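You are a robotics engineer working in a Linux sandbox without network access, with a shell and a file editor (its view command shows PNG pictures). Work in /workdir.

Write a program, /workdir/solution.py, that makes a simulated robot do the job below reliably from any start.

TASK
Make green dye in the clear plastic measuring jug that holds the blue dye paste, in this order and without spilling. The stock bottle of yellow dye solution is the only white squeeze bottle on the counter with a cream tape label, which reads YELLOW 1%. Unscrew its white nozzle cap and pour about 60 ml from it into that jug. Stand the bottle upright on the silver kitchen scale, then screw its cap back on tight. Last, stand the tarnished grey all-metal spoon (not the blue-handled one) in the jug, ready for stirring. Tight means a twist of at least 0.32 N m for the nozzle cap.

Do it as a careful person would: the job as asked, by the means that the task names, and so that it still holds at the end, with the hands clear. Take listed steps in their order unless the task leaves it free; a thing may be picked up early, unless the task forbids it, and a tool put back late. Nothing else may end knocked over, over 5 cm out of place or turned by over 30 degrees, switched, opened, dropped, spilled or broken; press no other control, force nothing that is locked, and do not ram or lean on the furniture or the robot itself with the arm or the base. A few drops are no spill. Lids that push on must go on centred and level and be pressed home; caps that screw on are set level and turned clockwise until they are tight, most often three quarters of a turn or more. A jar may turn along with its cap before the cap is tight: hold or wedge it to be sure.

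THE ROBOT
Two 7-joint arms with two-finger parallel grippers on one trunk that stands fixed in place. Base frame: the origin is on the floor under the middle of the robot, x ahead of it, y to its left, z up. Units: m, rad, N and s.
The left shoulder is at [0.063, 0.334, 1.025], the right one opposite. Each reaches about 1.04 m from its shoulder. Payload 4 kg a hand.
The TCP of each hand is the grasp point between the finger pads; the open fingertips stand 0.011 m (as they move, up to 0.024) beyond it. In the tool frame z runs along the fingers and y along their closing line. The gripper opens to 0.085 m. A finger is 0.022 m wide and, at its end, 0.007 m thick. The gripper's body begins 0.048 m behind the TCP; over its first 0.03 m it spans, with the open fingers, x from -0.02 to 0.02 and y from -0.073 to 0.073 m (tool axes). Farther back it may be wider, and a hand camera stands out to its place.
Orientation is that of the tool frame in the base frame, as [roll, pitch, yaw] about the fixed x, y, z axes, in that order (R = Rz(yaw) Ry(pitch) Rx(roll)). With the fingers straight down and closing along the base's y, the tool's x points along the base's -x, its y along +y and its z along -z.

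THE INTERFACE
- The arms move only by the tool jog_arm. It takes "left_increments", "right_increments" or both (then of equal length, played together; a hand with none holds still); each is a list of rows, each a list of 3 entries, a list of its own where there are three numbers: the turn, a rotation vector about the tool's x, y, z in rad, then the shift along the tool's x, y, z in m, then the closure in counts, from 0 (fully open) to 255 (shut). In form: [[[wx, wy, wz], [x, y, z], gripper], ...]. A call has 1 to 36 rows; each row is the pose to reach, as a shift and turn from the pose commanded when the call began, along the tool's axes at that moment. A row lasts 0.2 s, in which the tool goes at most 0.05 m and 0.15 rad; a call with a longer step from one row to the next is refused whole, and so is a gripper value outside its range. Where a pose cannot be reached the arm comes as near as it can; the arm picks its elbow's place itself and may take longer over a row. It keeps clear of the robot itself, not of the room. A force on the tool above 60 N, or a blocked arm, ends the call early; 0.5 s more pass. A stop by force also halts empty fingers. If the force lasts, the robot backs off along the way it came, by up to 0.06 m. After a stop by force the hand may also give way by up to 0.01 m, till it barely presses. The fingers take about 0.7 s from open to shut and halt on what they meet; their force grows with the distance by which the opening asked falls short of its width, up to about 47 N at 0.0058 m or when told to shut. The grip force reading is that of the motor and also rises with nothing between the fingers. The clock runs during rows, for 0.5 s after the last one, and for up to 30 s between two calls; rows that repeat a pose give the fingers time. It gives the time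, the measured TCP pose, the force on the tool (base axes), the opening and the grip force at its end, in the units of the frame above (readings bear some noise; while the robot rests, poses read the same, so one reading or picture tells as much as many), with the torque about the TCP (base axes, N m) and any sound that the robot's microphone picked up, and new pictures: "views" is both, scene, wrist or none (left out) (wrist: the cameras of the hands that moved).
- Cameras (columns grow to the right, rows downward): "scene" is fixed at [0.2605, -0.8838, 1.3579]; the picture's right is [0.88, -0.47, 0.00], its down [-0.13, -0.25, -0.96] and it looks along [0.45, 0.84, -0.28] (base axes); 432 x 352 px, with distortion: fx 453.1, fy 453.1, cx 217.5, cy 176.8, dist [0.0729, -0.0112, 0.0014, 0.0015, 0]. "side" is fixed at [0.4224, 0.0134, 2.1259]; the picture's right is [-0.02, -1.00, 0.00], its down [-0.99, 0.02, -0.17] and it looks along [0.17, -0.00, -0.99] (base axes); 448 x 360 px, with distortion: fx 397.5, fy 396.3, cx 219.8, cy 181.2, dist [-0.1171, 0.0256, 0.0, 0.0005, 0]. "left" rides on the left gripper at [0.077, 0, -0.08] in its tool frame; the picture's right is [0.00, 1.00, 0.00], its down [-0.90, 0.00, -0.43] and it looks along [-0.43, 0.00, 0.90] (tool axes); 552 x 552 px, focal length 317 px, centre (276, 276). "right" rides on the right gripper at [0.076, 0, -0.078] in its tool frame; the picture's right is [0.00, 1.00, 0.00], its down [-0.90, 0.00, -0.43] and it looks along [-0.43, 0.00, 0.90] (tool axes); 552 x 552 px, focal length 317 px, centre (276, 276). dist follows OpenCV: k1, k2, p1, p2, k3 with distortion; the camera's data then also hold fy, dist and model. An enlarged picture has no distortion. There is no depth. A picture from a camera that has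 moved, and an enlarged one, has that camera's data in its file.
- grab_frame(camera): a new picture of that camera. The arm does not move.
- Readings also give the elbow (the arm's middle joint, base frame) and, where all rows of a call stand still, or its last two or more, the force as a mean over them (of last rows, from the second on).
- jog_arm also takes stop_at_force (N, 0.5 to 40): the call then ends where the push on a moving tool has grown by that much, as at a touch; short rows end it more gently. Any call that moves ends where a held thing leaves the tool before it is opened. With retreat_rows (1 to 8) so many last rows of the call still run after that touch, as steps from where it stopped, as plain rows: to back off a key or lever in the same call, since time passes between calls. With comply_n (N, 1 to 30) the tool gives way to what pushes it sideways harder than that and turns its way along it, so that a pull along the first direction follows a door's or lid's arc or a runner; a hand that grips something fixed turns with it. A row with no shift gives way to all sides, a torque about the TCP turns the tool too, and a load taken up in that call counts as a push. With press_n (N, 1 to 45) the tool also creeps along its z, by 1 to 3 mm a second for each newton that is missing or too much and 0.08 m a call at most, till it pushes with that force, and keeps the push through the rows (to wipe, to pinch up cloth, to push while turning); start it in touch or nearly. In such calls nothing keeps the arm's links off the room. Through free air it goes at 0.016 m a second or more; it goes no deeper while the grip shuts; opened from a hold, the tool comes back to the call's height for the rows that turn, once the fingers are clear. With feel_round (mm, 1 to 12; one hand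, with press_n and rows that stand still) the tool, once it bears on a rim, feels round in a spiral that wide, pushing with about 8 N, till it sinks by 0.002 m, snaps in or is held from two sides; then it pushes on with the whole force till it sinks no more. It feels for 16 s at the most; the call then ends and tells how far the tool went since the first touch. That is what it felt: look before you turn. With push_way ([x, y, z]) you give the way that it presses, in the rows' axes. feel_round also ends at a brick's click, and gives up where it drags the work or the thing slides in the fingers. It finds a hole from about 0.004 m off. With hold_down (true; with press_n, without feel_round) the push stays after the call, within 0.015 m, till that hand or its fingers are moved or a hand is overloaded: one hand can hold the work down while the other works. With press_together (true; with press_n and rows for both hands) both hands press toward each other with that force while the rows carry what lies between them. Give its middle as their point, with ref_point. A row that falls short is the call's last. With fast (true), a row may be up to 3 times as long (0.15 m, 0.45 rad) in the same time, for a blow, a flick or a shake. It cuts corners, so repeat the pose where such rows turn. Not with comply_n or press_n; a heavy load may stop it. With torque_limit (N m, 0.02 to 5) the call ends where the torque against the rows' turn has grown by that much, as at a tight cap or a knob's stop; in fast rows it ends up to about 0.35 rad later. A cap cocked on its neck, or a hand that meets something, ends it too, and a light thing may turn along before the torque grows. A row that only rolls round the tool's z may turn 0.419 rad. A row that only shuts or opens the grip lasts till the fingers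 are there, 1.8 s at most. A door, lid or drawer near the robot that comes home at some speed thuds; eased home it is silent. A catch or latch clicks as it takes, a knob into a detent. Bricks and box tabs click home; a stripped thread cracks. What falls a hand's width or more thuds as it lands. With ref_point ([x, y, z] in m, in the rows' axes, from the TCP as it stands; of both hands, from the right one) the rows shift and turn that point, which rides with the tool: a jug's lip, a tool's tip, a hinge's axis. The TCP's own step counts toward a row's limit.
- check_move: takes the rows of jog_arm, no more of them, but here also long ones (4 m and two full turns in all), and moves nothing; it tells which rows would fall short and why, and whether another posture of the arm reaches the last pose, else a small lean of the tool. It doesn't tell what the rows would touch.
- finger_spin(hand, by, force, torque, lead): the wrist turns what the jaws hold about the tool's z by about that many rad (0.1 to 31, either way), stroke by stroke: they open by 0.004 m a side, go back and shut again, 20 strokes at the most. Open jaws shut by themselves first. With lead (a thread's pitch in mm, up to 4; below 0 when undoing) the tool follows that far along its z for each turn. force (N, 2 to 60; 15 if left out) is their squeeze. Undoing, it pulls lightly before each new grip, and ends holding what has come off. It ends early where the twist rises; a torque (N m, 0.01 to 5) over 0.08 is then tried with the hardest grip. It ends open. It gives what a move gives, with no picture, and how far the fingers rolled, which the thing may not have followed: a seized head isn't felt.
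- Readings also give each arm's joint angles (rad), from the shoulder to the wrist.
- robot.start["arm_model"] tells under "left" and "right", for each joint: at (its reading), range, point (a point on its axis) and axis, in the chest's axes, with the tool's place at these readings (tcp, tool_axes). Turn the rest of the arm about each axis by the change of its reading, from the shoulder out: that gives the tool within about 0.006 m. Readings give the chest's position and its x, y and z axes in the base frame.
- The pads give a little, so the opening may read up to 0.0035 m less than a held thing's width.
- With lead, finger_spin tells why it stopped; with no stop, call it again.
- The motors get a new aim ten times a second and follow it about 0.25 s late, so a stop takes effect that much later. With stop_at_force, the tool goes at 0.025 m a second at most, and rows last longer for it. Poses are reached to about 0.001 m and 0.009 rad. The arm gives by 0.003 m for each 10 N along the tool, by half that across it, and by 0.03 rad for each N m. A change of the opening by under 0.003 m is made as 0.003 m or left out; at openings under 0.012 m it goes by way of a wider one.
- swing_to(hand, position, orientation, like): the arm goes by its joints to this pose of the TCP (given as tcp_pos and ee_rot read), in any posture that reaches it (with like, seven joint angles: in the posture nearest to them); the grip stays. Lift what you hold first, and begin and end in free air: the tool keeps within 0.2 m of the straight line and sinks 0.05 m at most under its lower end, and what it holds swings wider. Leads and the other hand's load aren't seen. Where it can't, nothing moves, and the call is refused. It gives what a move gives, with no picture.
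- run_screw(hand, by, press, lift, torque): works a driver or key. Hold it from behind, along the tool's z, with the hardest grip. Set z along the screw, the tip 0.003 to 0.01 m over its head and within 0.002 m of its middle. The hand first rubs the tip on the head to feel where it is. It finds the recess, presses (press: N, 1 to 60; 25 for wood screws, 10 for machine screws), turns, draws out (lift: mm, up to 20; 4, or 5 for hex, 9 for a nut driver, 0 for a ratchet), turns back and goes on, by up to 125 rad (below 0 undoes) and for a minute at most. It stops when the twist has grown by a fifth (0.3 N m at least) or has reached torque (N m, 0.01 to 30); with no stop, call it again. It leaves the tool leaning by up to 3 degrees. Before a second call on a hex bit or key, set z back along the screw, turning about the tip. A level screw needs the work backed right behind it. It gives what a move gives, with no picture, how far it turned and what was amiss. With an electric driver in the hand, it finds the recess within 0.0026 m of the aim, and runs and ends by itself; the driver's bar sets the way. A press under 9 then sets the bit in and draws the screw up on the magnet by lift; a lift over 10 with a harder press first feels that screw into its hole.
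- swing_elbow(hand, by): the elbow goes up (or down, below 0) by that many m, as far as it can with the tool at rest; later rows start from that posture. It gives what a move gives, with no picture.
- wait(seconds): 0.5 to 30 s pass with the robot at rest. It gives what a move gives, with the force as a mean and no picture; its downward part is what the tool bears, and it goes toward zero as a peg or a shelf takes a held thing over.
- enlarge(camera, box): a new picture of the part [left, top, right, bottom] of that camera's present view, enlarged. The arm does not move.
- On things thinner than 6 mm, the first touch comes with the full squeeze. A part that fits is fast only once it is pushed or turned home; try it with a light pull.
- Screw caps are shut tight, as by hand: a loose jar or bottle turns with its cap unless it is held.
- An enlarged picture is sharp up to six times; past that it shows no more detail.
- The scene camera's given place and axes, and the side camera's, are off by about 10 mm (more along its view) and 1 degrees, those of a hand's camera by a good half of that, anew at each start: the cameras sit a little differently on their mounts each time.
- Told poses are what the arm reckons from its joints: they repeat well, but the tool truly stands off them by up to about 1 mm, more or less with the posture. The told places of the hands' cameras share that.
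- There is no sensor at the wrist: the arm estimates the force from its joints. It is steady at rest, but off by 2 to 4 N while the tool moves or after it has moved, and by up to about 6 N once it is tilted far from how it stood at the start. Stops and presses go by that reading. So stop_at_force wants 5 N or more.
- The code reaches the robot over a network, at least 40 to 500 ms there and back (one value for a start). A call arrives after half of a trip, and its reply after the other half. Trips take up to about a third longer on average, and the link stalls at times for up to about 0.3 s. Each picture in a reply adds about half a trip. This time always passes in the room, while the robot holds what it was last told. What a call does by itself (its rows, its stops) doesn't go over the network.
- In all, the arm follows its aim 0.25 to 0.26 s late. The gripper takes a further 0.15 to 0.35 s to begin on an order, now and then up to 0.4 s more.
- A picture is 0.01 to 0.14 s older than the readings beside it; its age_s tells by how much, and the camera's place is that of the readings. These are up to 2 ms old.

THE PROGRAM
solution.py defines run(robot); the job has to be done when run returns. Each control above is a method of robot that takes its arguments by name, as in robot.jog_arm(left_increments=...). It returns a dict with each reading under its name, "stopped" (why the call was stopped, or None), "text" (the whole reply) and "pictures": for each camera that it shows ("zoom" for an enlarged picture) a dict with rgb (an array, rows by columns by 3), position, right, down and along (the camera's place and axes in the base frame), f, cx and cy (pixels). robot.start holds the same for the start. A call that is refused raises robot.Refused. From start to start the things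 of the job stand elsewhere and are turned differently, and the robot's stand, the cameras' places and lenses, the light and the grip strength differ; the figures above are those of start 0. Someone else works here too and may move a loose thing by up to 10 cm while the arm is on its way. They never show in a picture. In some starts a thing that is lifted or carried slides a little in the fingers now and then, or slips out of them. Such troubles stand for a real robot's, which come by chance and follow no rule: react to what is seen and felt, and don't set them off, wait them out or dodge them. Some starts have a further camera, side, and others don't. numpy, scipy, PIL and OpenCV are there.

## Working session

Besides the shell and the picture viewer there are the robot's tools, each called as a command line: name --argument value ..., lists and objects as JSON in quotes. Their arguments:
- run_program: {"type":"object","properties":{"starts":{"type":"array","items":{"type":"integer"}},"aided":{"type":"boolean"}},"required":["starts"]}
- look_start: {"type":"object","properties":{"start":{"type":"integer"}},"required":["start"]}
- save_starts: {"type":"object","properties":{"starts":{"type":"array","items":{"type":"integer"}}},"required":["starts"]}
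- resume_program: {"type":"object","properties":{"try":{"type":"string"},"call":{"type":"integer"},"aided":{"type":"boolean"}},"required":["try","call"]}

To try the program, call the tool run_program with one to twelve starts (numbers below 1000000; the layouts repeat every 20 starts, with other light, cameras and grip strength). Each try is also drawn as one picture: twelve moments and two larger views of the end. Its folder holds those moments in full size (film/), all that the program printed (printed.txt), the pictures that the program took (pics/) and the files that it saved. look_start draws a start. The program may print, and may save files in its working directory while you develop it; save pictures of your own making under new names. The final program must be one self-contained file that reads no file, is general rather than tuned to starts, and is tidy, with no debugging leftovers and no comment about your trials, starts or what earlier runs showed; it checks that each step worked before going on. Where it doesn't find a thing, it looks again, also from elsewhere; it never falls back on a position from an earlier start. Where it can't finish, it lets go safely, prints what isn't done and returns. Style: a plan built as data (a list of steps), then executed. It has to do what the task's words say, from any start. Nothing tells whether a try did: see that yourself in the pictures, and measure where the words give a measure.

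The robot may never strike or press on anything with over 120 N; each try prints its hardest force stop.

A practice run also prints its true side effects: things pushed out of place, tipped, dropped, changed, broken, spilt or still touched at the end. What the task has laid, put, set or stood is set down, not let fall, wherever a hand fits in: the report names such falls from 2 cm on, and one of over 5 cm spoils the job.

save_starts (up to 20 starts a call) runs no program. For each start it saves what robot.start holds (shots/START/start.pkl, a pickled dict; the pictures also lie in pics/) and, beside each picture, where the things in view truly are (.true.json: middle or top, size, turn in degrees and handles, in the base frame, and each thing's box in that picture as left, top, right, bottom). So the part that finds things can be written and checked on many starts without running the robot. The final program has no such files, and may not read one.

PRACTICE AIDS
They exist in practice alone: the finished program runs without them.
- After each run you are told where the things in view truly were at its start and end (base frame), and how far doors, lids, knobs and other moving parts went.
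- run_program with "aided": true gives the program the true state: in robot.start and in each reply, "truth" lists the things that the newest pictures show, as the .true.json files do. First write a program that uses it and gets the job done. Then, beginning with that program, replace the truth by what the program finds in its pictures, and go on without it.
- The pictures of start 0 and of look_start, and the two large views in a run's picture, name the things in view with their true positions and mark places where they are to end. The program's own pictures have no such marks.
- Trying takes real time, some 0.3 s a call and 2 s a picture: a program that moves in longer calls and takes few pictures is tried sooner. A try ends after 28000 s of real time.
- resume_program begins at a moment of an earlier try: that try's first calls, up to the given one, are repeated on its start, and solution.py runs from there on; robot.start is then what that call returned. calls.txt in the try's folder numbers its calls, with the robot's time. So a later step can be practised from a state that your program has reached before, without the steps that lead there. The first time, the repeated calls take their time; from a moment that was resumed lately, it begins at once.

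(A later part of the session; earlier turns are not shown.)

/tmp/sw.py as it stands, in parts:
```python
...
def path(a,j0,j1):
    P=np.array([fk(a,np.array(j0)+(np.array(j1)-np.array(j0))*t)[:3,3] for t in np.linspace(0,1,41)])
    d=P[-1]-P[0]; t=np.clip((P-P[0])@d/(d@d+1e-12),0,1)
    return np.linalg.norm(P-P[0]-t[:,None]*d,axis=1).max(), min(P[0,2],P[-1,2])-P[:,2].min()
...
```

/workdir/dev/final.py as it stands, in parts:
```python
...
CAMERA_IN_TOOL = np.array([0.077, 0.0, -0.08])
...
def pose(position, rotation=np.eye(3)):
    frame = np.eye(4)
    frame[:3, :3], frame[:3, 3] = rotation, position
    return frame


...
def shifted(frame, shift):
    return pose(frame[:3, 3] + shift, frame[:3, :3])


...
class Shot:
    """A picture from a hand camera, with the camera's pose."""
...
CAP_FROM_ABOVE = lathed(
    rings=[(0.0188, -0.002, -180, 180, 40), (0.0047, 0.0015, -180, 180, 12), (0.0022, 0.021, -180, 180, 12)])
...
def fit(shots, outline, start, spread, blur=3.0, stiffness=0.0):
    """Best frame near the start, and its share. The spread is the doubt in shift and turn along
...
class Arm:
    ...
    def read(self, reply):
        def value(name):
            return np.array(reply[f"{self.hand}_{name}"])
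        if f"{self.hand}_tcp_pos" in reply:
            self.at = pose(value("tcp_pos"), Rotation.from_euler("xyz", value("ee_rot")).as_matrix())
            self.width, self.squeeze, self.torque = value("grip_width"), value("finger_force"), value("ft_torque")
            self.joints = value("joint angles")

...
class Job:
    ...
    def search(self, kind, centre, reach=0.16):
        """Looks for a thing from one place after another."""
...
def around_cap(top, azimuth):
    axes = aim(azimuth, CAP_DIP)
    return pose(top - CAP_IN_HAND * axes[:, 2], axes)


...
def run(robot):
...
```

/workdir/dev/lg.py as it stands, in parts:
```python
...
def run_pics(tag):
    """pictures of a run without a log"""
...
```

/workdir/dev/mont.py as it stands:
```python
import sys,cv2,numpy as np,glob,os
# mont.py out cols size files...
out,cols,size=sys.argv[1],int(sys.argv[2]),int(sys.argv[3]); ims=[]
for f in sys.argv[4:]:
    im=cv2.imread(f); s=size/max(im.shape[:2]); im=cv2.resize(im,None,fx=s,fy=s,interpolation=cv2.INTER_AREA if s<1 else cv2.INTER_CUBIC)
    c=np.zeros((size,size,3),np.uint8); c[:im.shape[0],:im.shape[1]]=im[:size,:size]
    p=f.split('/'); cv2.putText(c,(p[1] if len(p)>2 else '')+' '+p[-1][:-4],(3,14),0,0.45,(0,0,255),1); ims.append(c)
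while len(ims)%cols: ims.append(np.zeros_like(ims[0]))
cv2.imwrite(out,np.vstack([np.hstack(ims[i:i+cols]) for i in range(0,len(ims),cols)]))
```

```bash
cd /workdir; python - <<'EOF'
import cv2,glob,numpy as np,re
ims=[]
for d in sorted(glob.glob('runs/041_*')):
    t=re.search(r'held (\d+) ml and now holds (\d+)',open(d+'/printed.txt').read())
    a=cv2.imread(sorted(glob.glob(d+'/film/*'))[-1])[:, :500]
    c=cv2.resize(a[60:],(560,381),interpolation=cv2.INTER_CUBIC)
    cv2.putText(c,f'{d[14:]} {t[1]}->{t[2]} ml',(5,20),0,.7,(0,255,255),2); ims.append(c)
cv2.imwrite('/tmp/m1.png',np.vstack([np.hstack(ims[i:i+3]) for i in range(0,12,3)]))
EOF
cat > /tmp/t63.py <<'EOF'
import sys; sys.path.insert(0,'/workdir/dev')
import final as S,lg,numpy as np,glob,os,cv2
from final import *
nominal=np.linalg.inv(around_cap(np.zeros(3),0))
CAM=pose(CAMERA_IN_TOOL,np.column_stack([[0,1,0],[-.9026,0,-.4305],[-.4305,0,.9026]]))
def one(d):
    tag=os.path.basename(d); P=lg.run_pics(tag)
    calls=[l.split()[-1] for l in open(d+'/calls.txt') if l[0].isdigit()]
    R=[(n,p) for n,p in P[10:] if 'right' in n]
    out=[]
    for n,p in R:
        s=Shot(p,'right',np.eye(4),False); at=s.pose@np.linalg.inv(CAM); th=at@nominal
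        fits=[fit([s],CAP_FROM_ABOVE,shifted(th,at[:3,2]*a),[0.003,0.003,0.003,0.05,0.05,0],4.0,0.01) for a in (0,.005,-.005,-.01,-.015)]
        seen,part=max(fits,key=lambda q:q[1])
        if part>0.7: out.append((n,(np.linalg.inv(th)@seen)[:3,3]*1000))
    out=[o for o in out if int(o[0][:3])>60]
    return f"{tag} calls {len(calls)} right pics {len(R)} left pics {len(P)-10-len(R)} cap moved {np.linalg.norm(out[-1][1]-out[0][1]):.1f} mm ({out[0][0]}..{out[-1][0]})"
if __name__=='__main__':
    from multiprocessing import Pool
    with Pool(8) as p:
        for o in p.imap(one,sorted(glob.glob('/workdir/runs/04[01]_*'))): print(o)
EOF
OMP_NUM_THREADS=1 python /tmp/t63.py
cd dev; python - <<'EOF'
import glob,subprocess,os
fs=[];sp=[]
for d in sorted(glob.glob('/workdir/runs/041_*')):
    L=sorted(glob.glob(d+'/pics/*_left.png')); fs.append(L[-8])
for d in sorted(glob.glob('/workdir/runs/04[01]_*')):
    L=sorted(glob.glob(d+'/pics/*_left.png')); sp.append(L[-4])
subprocess.run(['python','mont.py','/tmp/m2.png','4','400',*fs]); subprocess.run(['python','mont.py','/tmp/m3.png','6','300',*sp])
EOF
```

```text
040_start19510 calls 163 right pics 13 left pics 23 cap moved 0.9 mm (073_right..120_right)
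040_start278638 calls 163 right pics 13 left pics 23 cap moved 0.9 mm (073_right..121_right)
040_start284475 calls 163 right pics 13 left pics 23 cap moved 1.1 mm (073_right..120_right)
040_start338000 calls 163 right pics 13 left pics 23 cap moved 0.5 mm (073_right..120_right)
040_start340648 calls 163 right pics 13 left pics 23 cap moved 0.9 mm (073_right..120_right)
040_start366072 calls 163 right pics 13 left pics 23 cap moved 0.5 mm (073_right..121_right)
040_start538391 calls 163 right pics 13 left pics 23 cap moved 0.9 mm (075_right..123_right)
040_start558456 calls 163 right pics 13 left pics 23 cap moved 0.7 mm (073_right..121_right)
040_start563205 calls 163 right pics 13 left pics 23 cap moved 0.7 mm (073_right..121_right)
040_start648983 calls 169 right pics 13 left pics 23 cap moved 1.1 mm (073_right..120_right)
040_start931417 calls 163 right pics 13 left pics 23 cap moved 0.7 mm (073_right..121_right)
040_start962469 calls 163 right pics 13 left pics 23 cap moved 0.9 mm (073_right..120_right)
041_start163405 calls 163 right pics 13 left pics 23 cap moved 1.3 mm (073_right..121_right)
041_start180753 calls 163 right pics 13 left pics 23 cap moved 0.7 mm (073_right..120_right)
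041_start203256 calls 169 right pics 13 left pics 23 cap moved 2.4 mm (073_right..121_right)
041_start209594 calls 163 right pics 13 left pics 23 cap moved 1.1 mm (073_right..120_right)
041_start313009 calls 163 right pics 13 left pics 23 cap moved 1.2 mm (073_right..120_right)
041_start534506 calls 163 right pics 13 left pics 23 cap moved 3.8 mm (073_right..120_right)
041_start573582 calls 163 right pics 13 left pics 23 cap moved 0.7 mm (074_right..123_right)
041_start574479 calls 163 right pics 13 left pics 23 cap moved 5.2 mm (073_right..121_right)
041_start802664 calls 165 right pics 13 left pics 24 cap moved 1.2 mm (077_right..125_right)
041_start845441 calls 178 right pics 13 left pics 23 cap moved 0.6 mm (091_right..138_right)
041_start941357 calls 163 right pics 13 left pics 23 cap moved 0.7 mm (073_right..120_right)
041_start983227 calls 169 right pics 13 left pics 23 cap moved 1.7 mm (073_right..121_right)
```

View /tmp/m1.png

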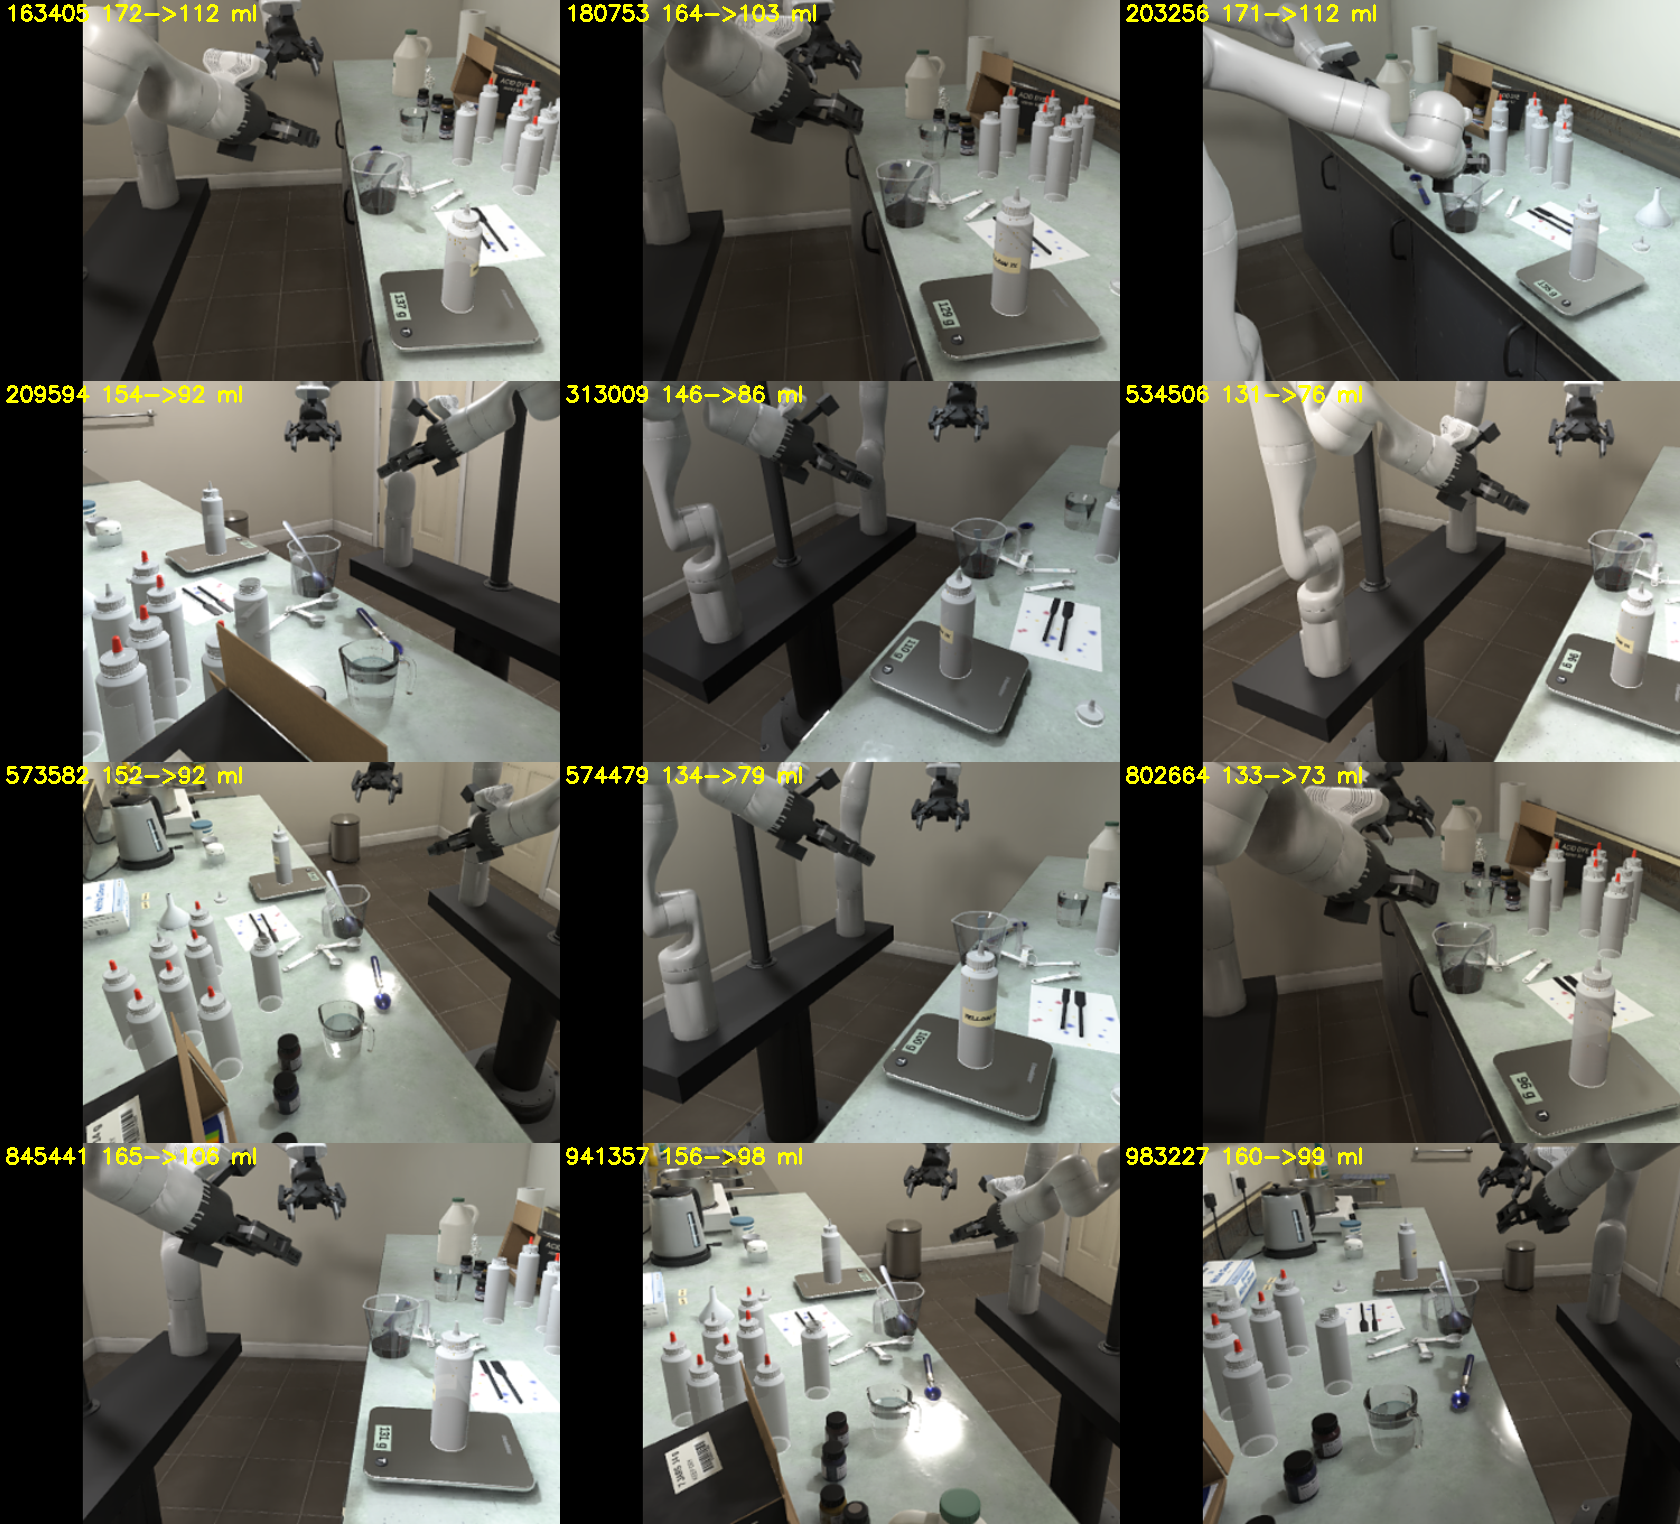

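View /tmp/m2.png

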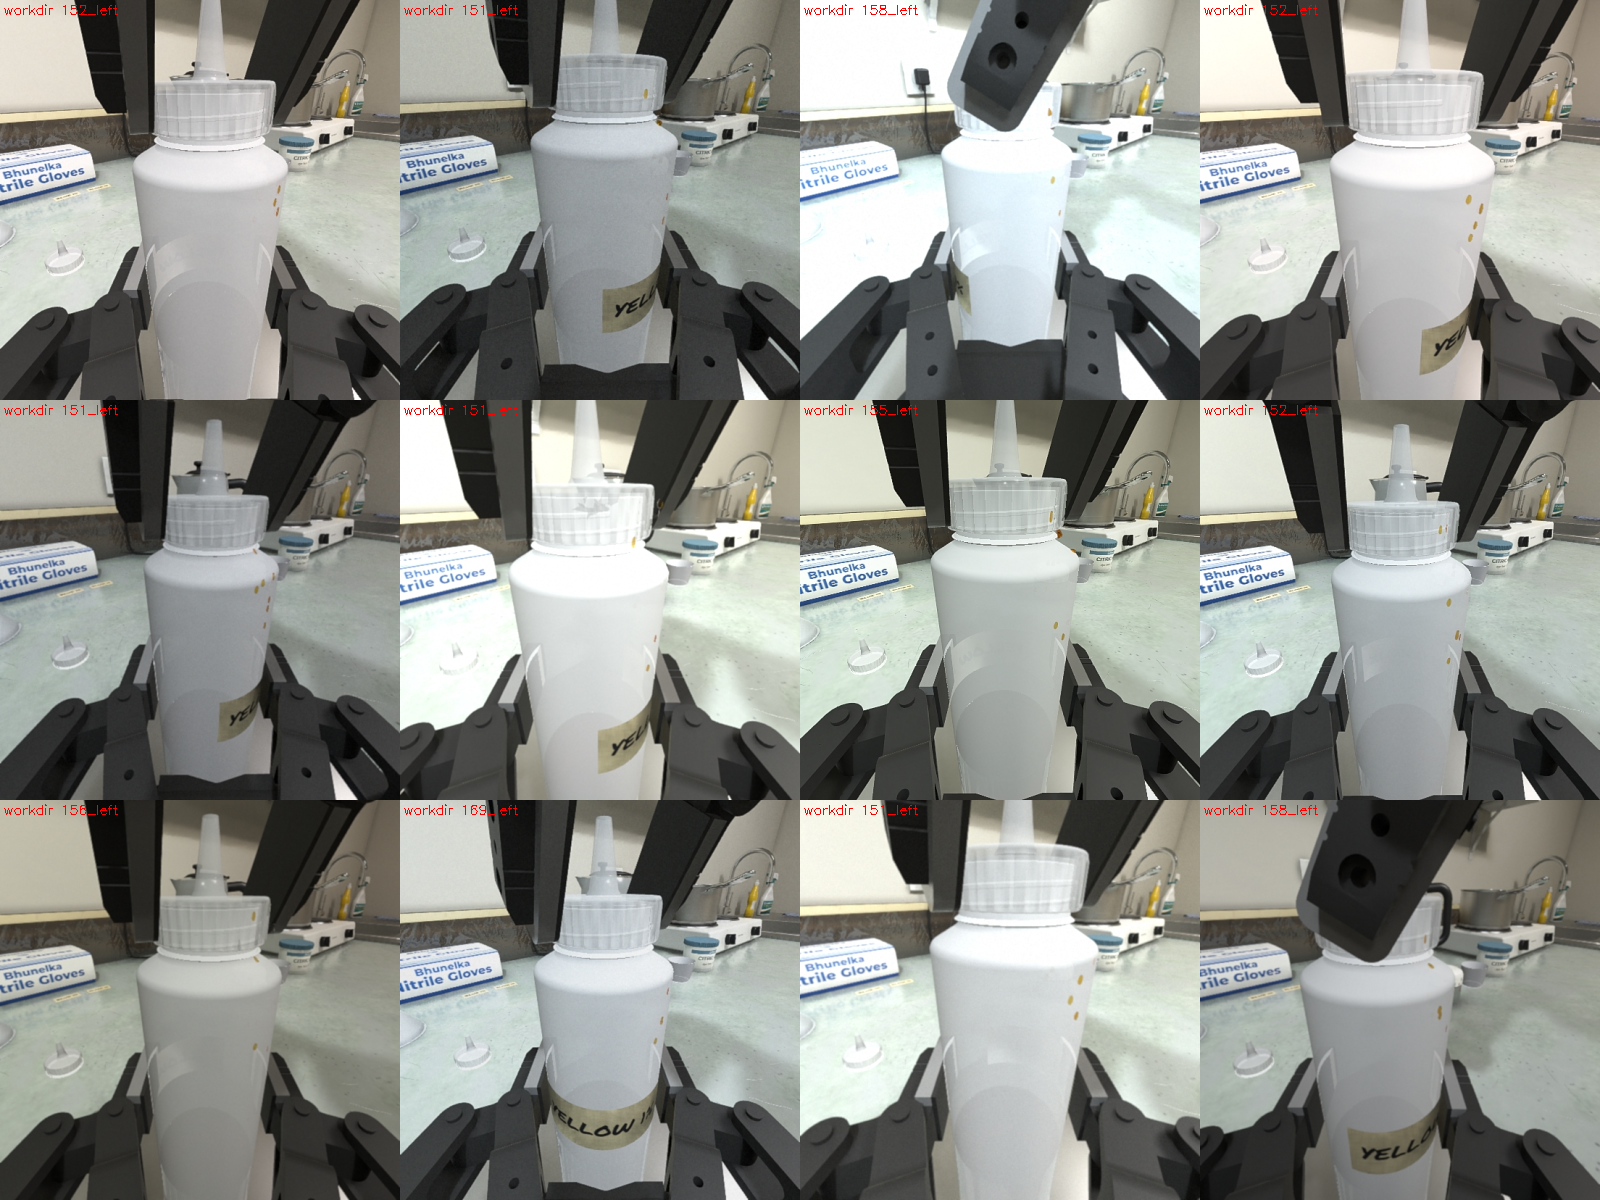

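View /tmp/m3.png

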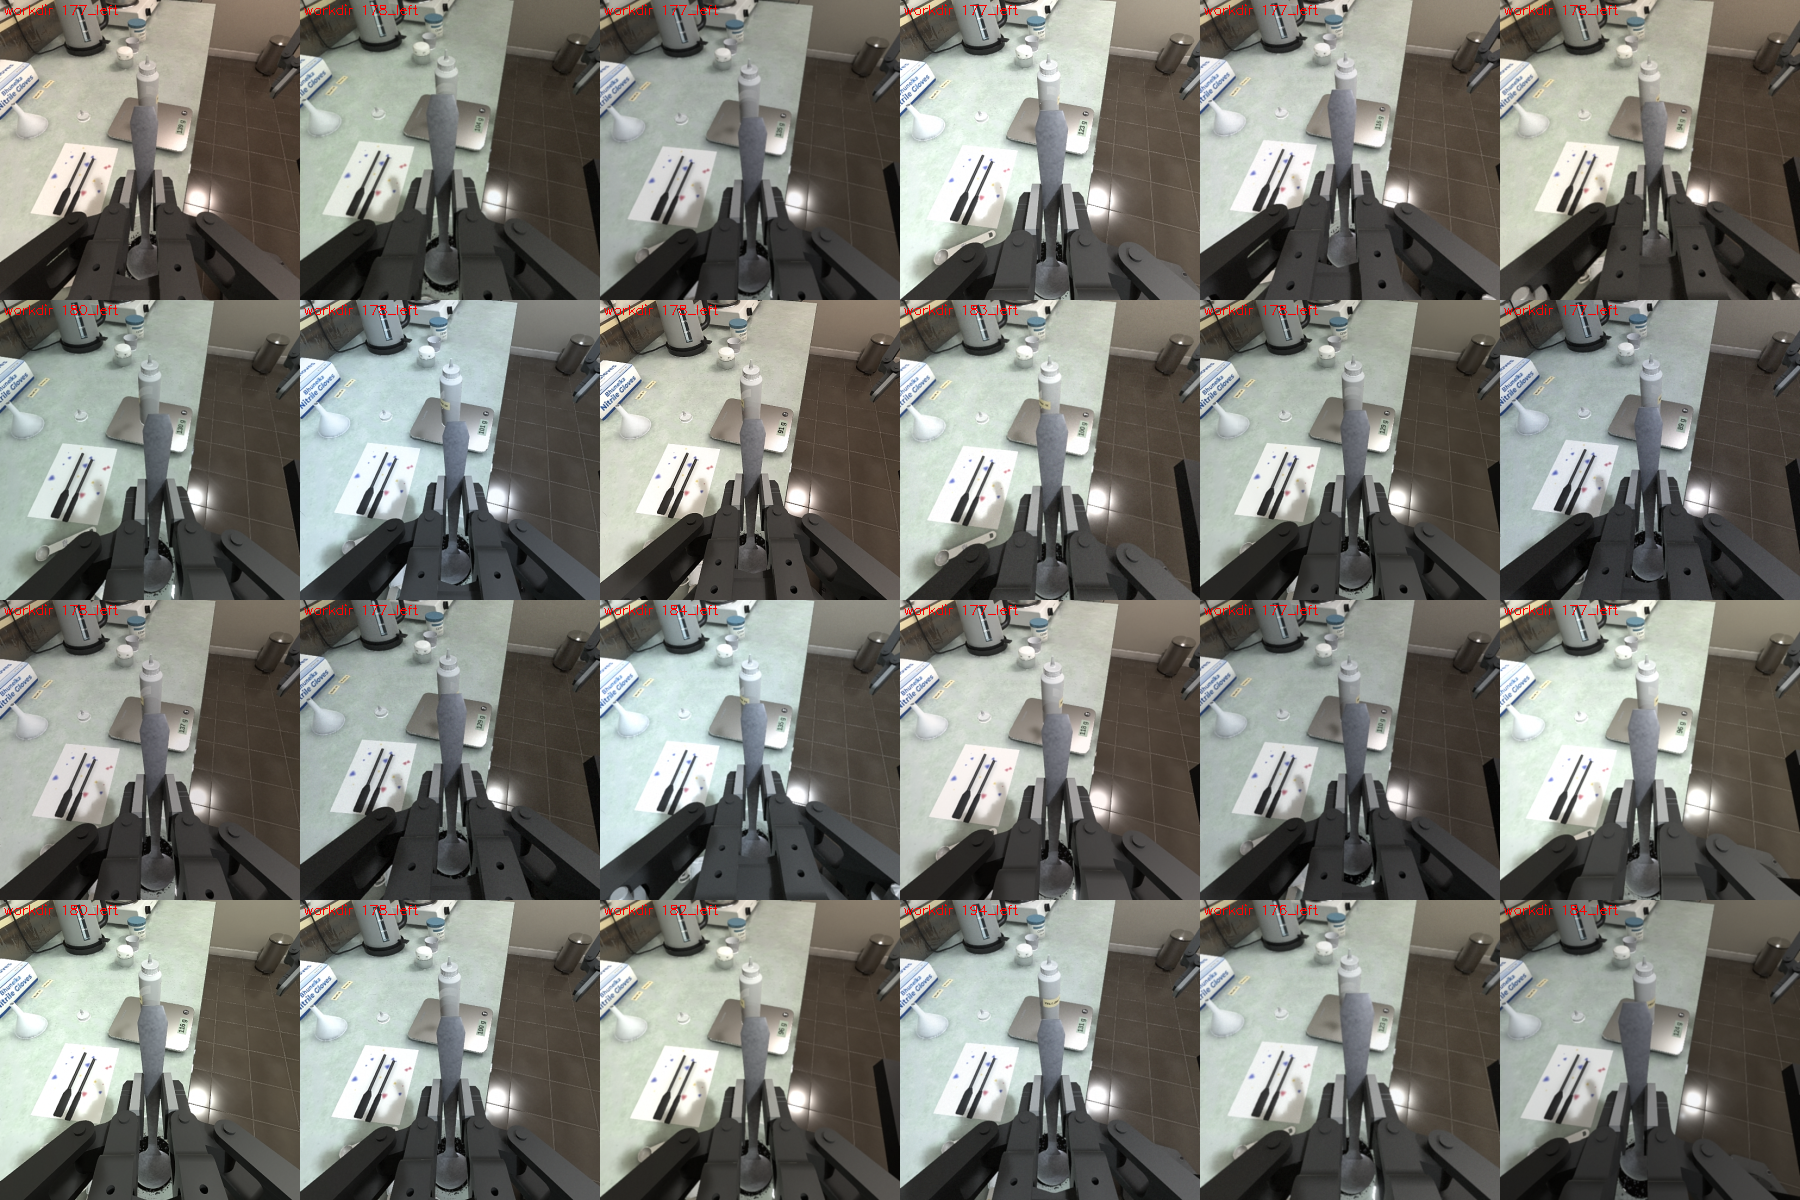

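```bash
cd /workdir; cmp solution.py runs/041_start941357/solution.py && cmp solution.py runs/040_start19510/solution.py && echo identical; python -m py_compile solution.py && echo compiles; grep -nE "^import|^from|open\(|report|truth|TODO" solution.py
```

```text
identical
compiles
7:import math
8:from math import radians
10:import cv2
11:import numpy as np
12:from scipy.spatial.transform import Rotation
```

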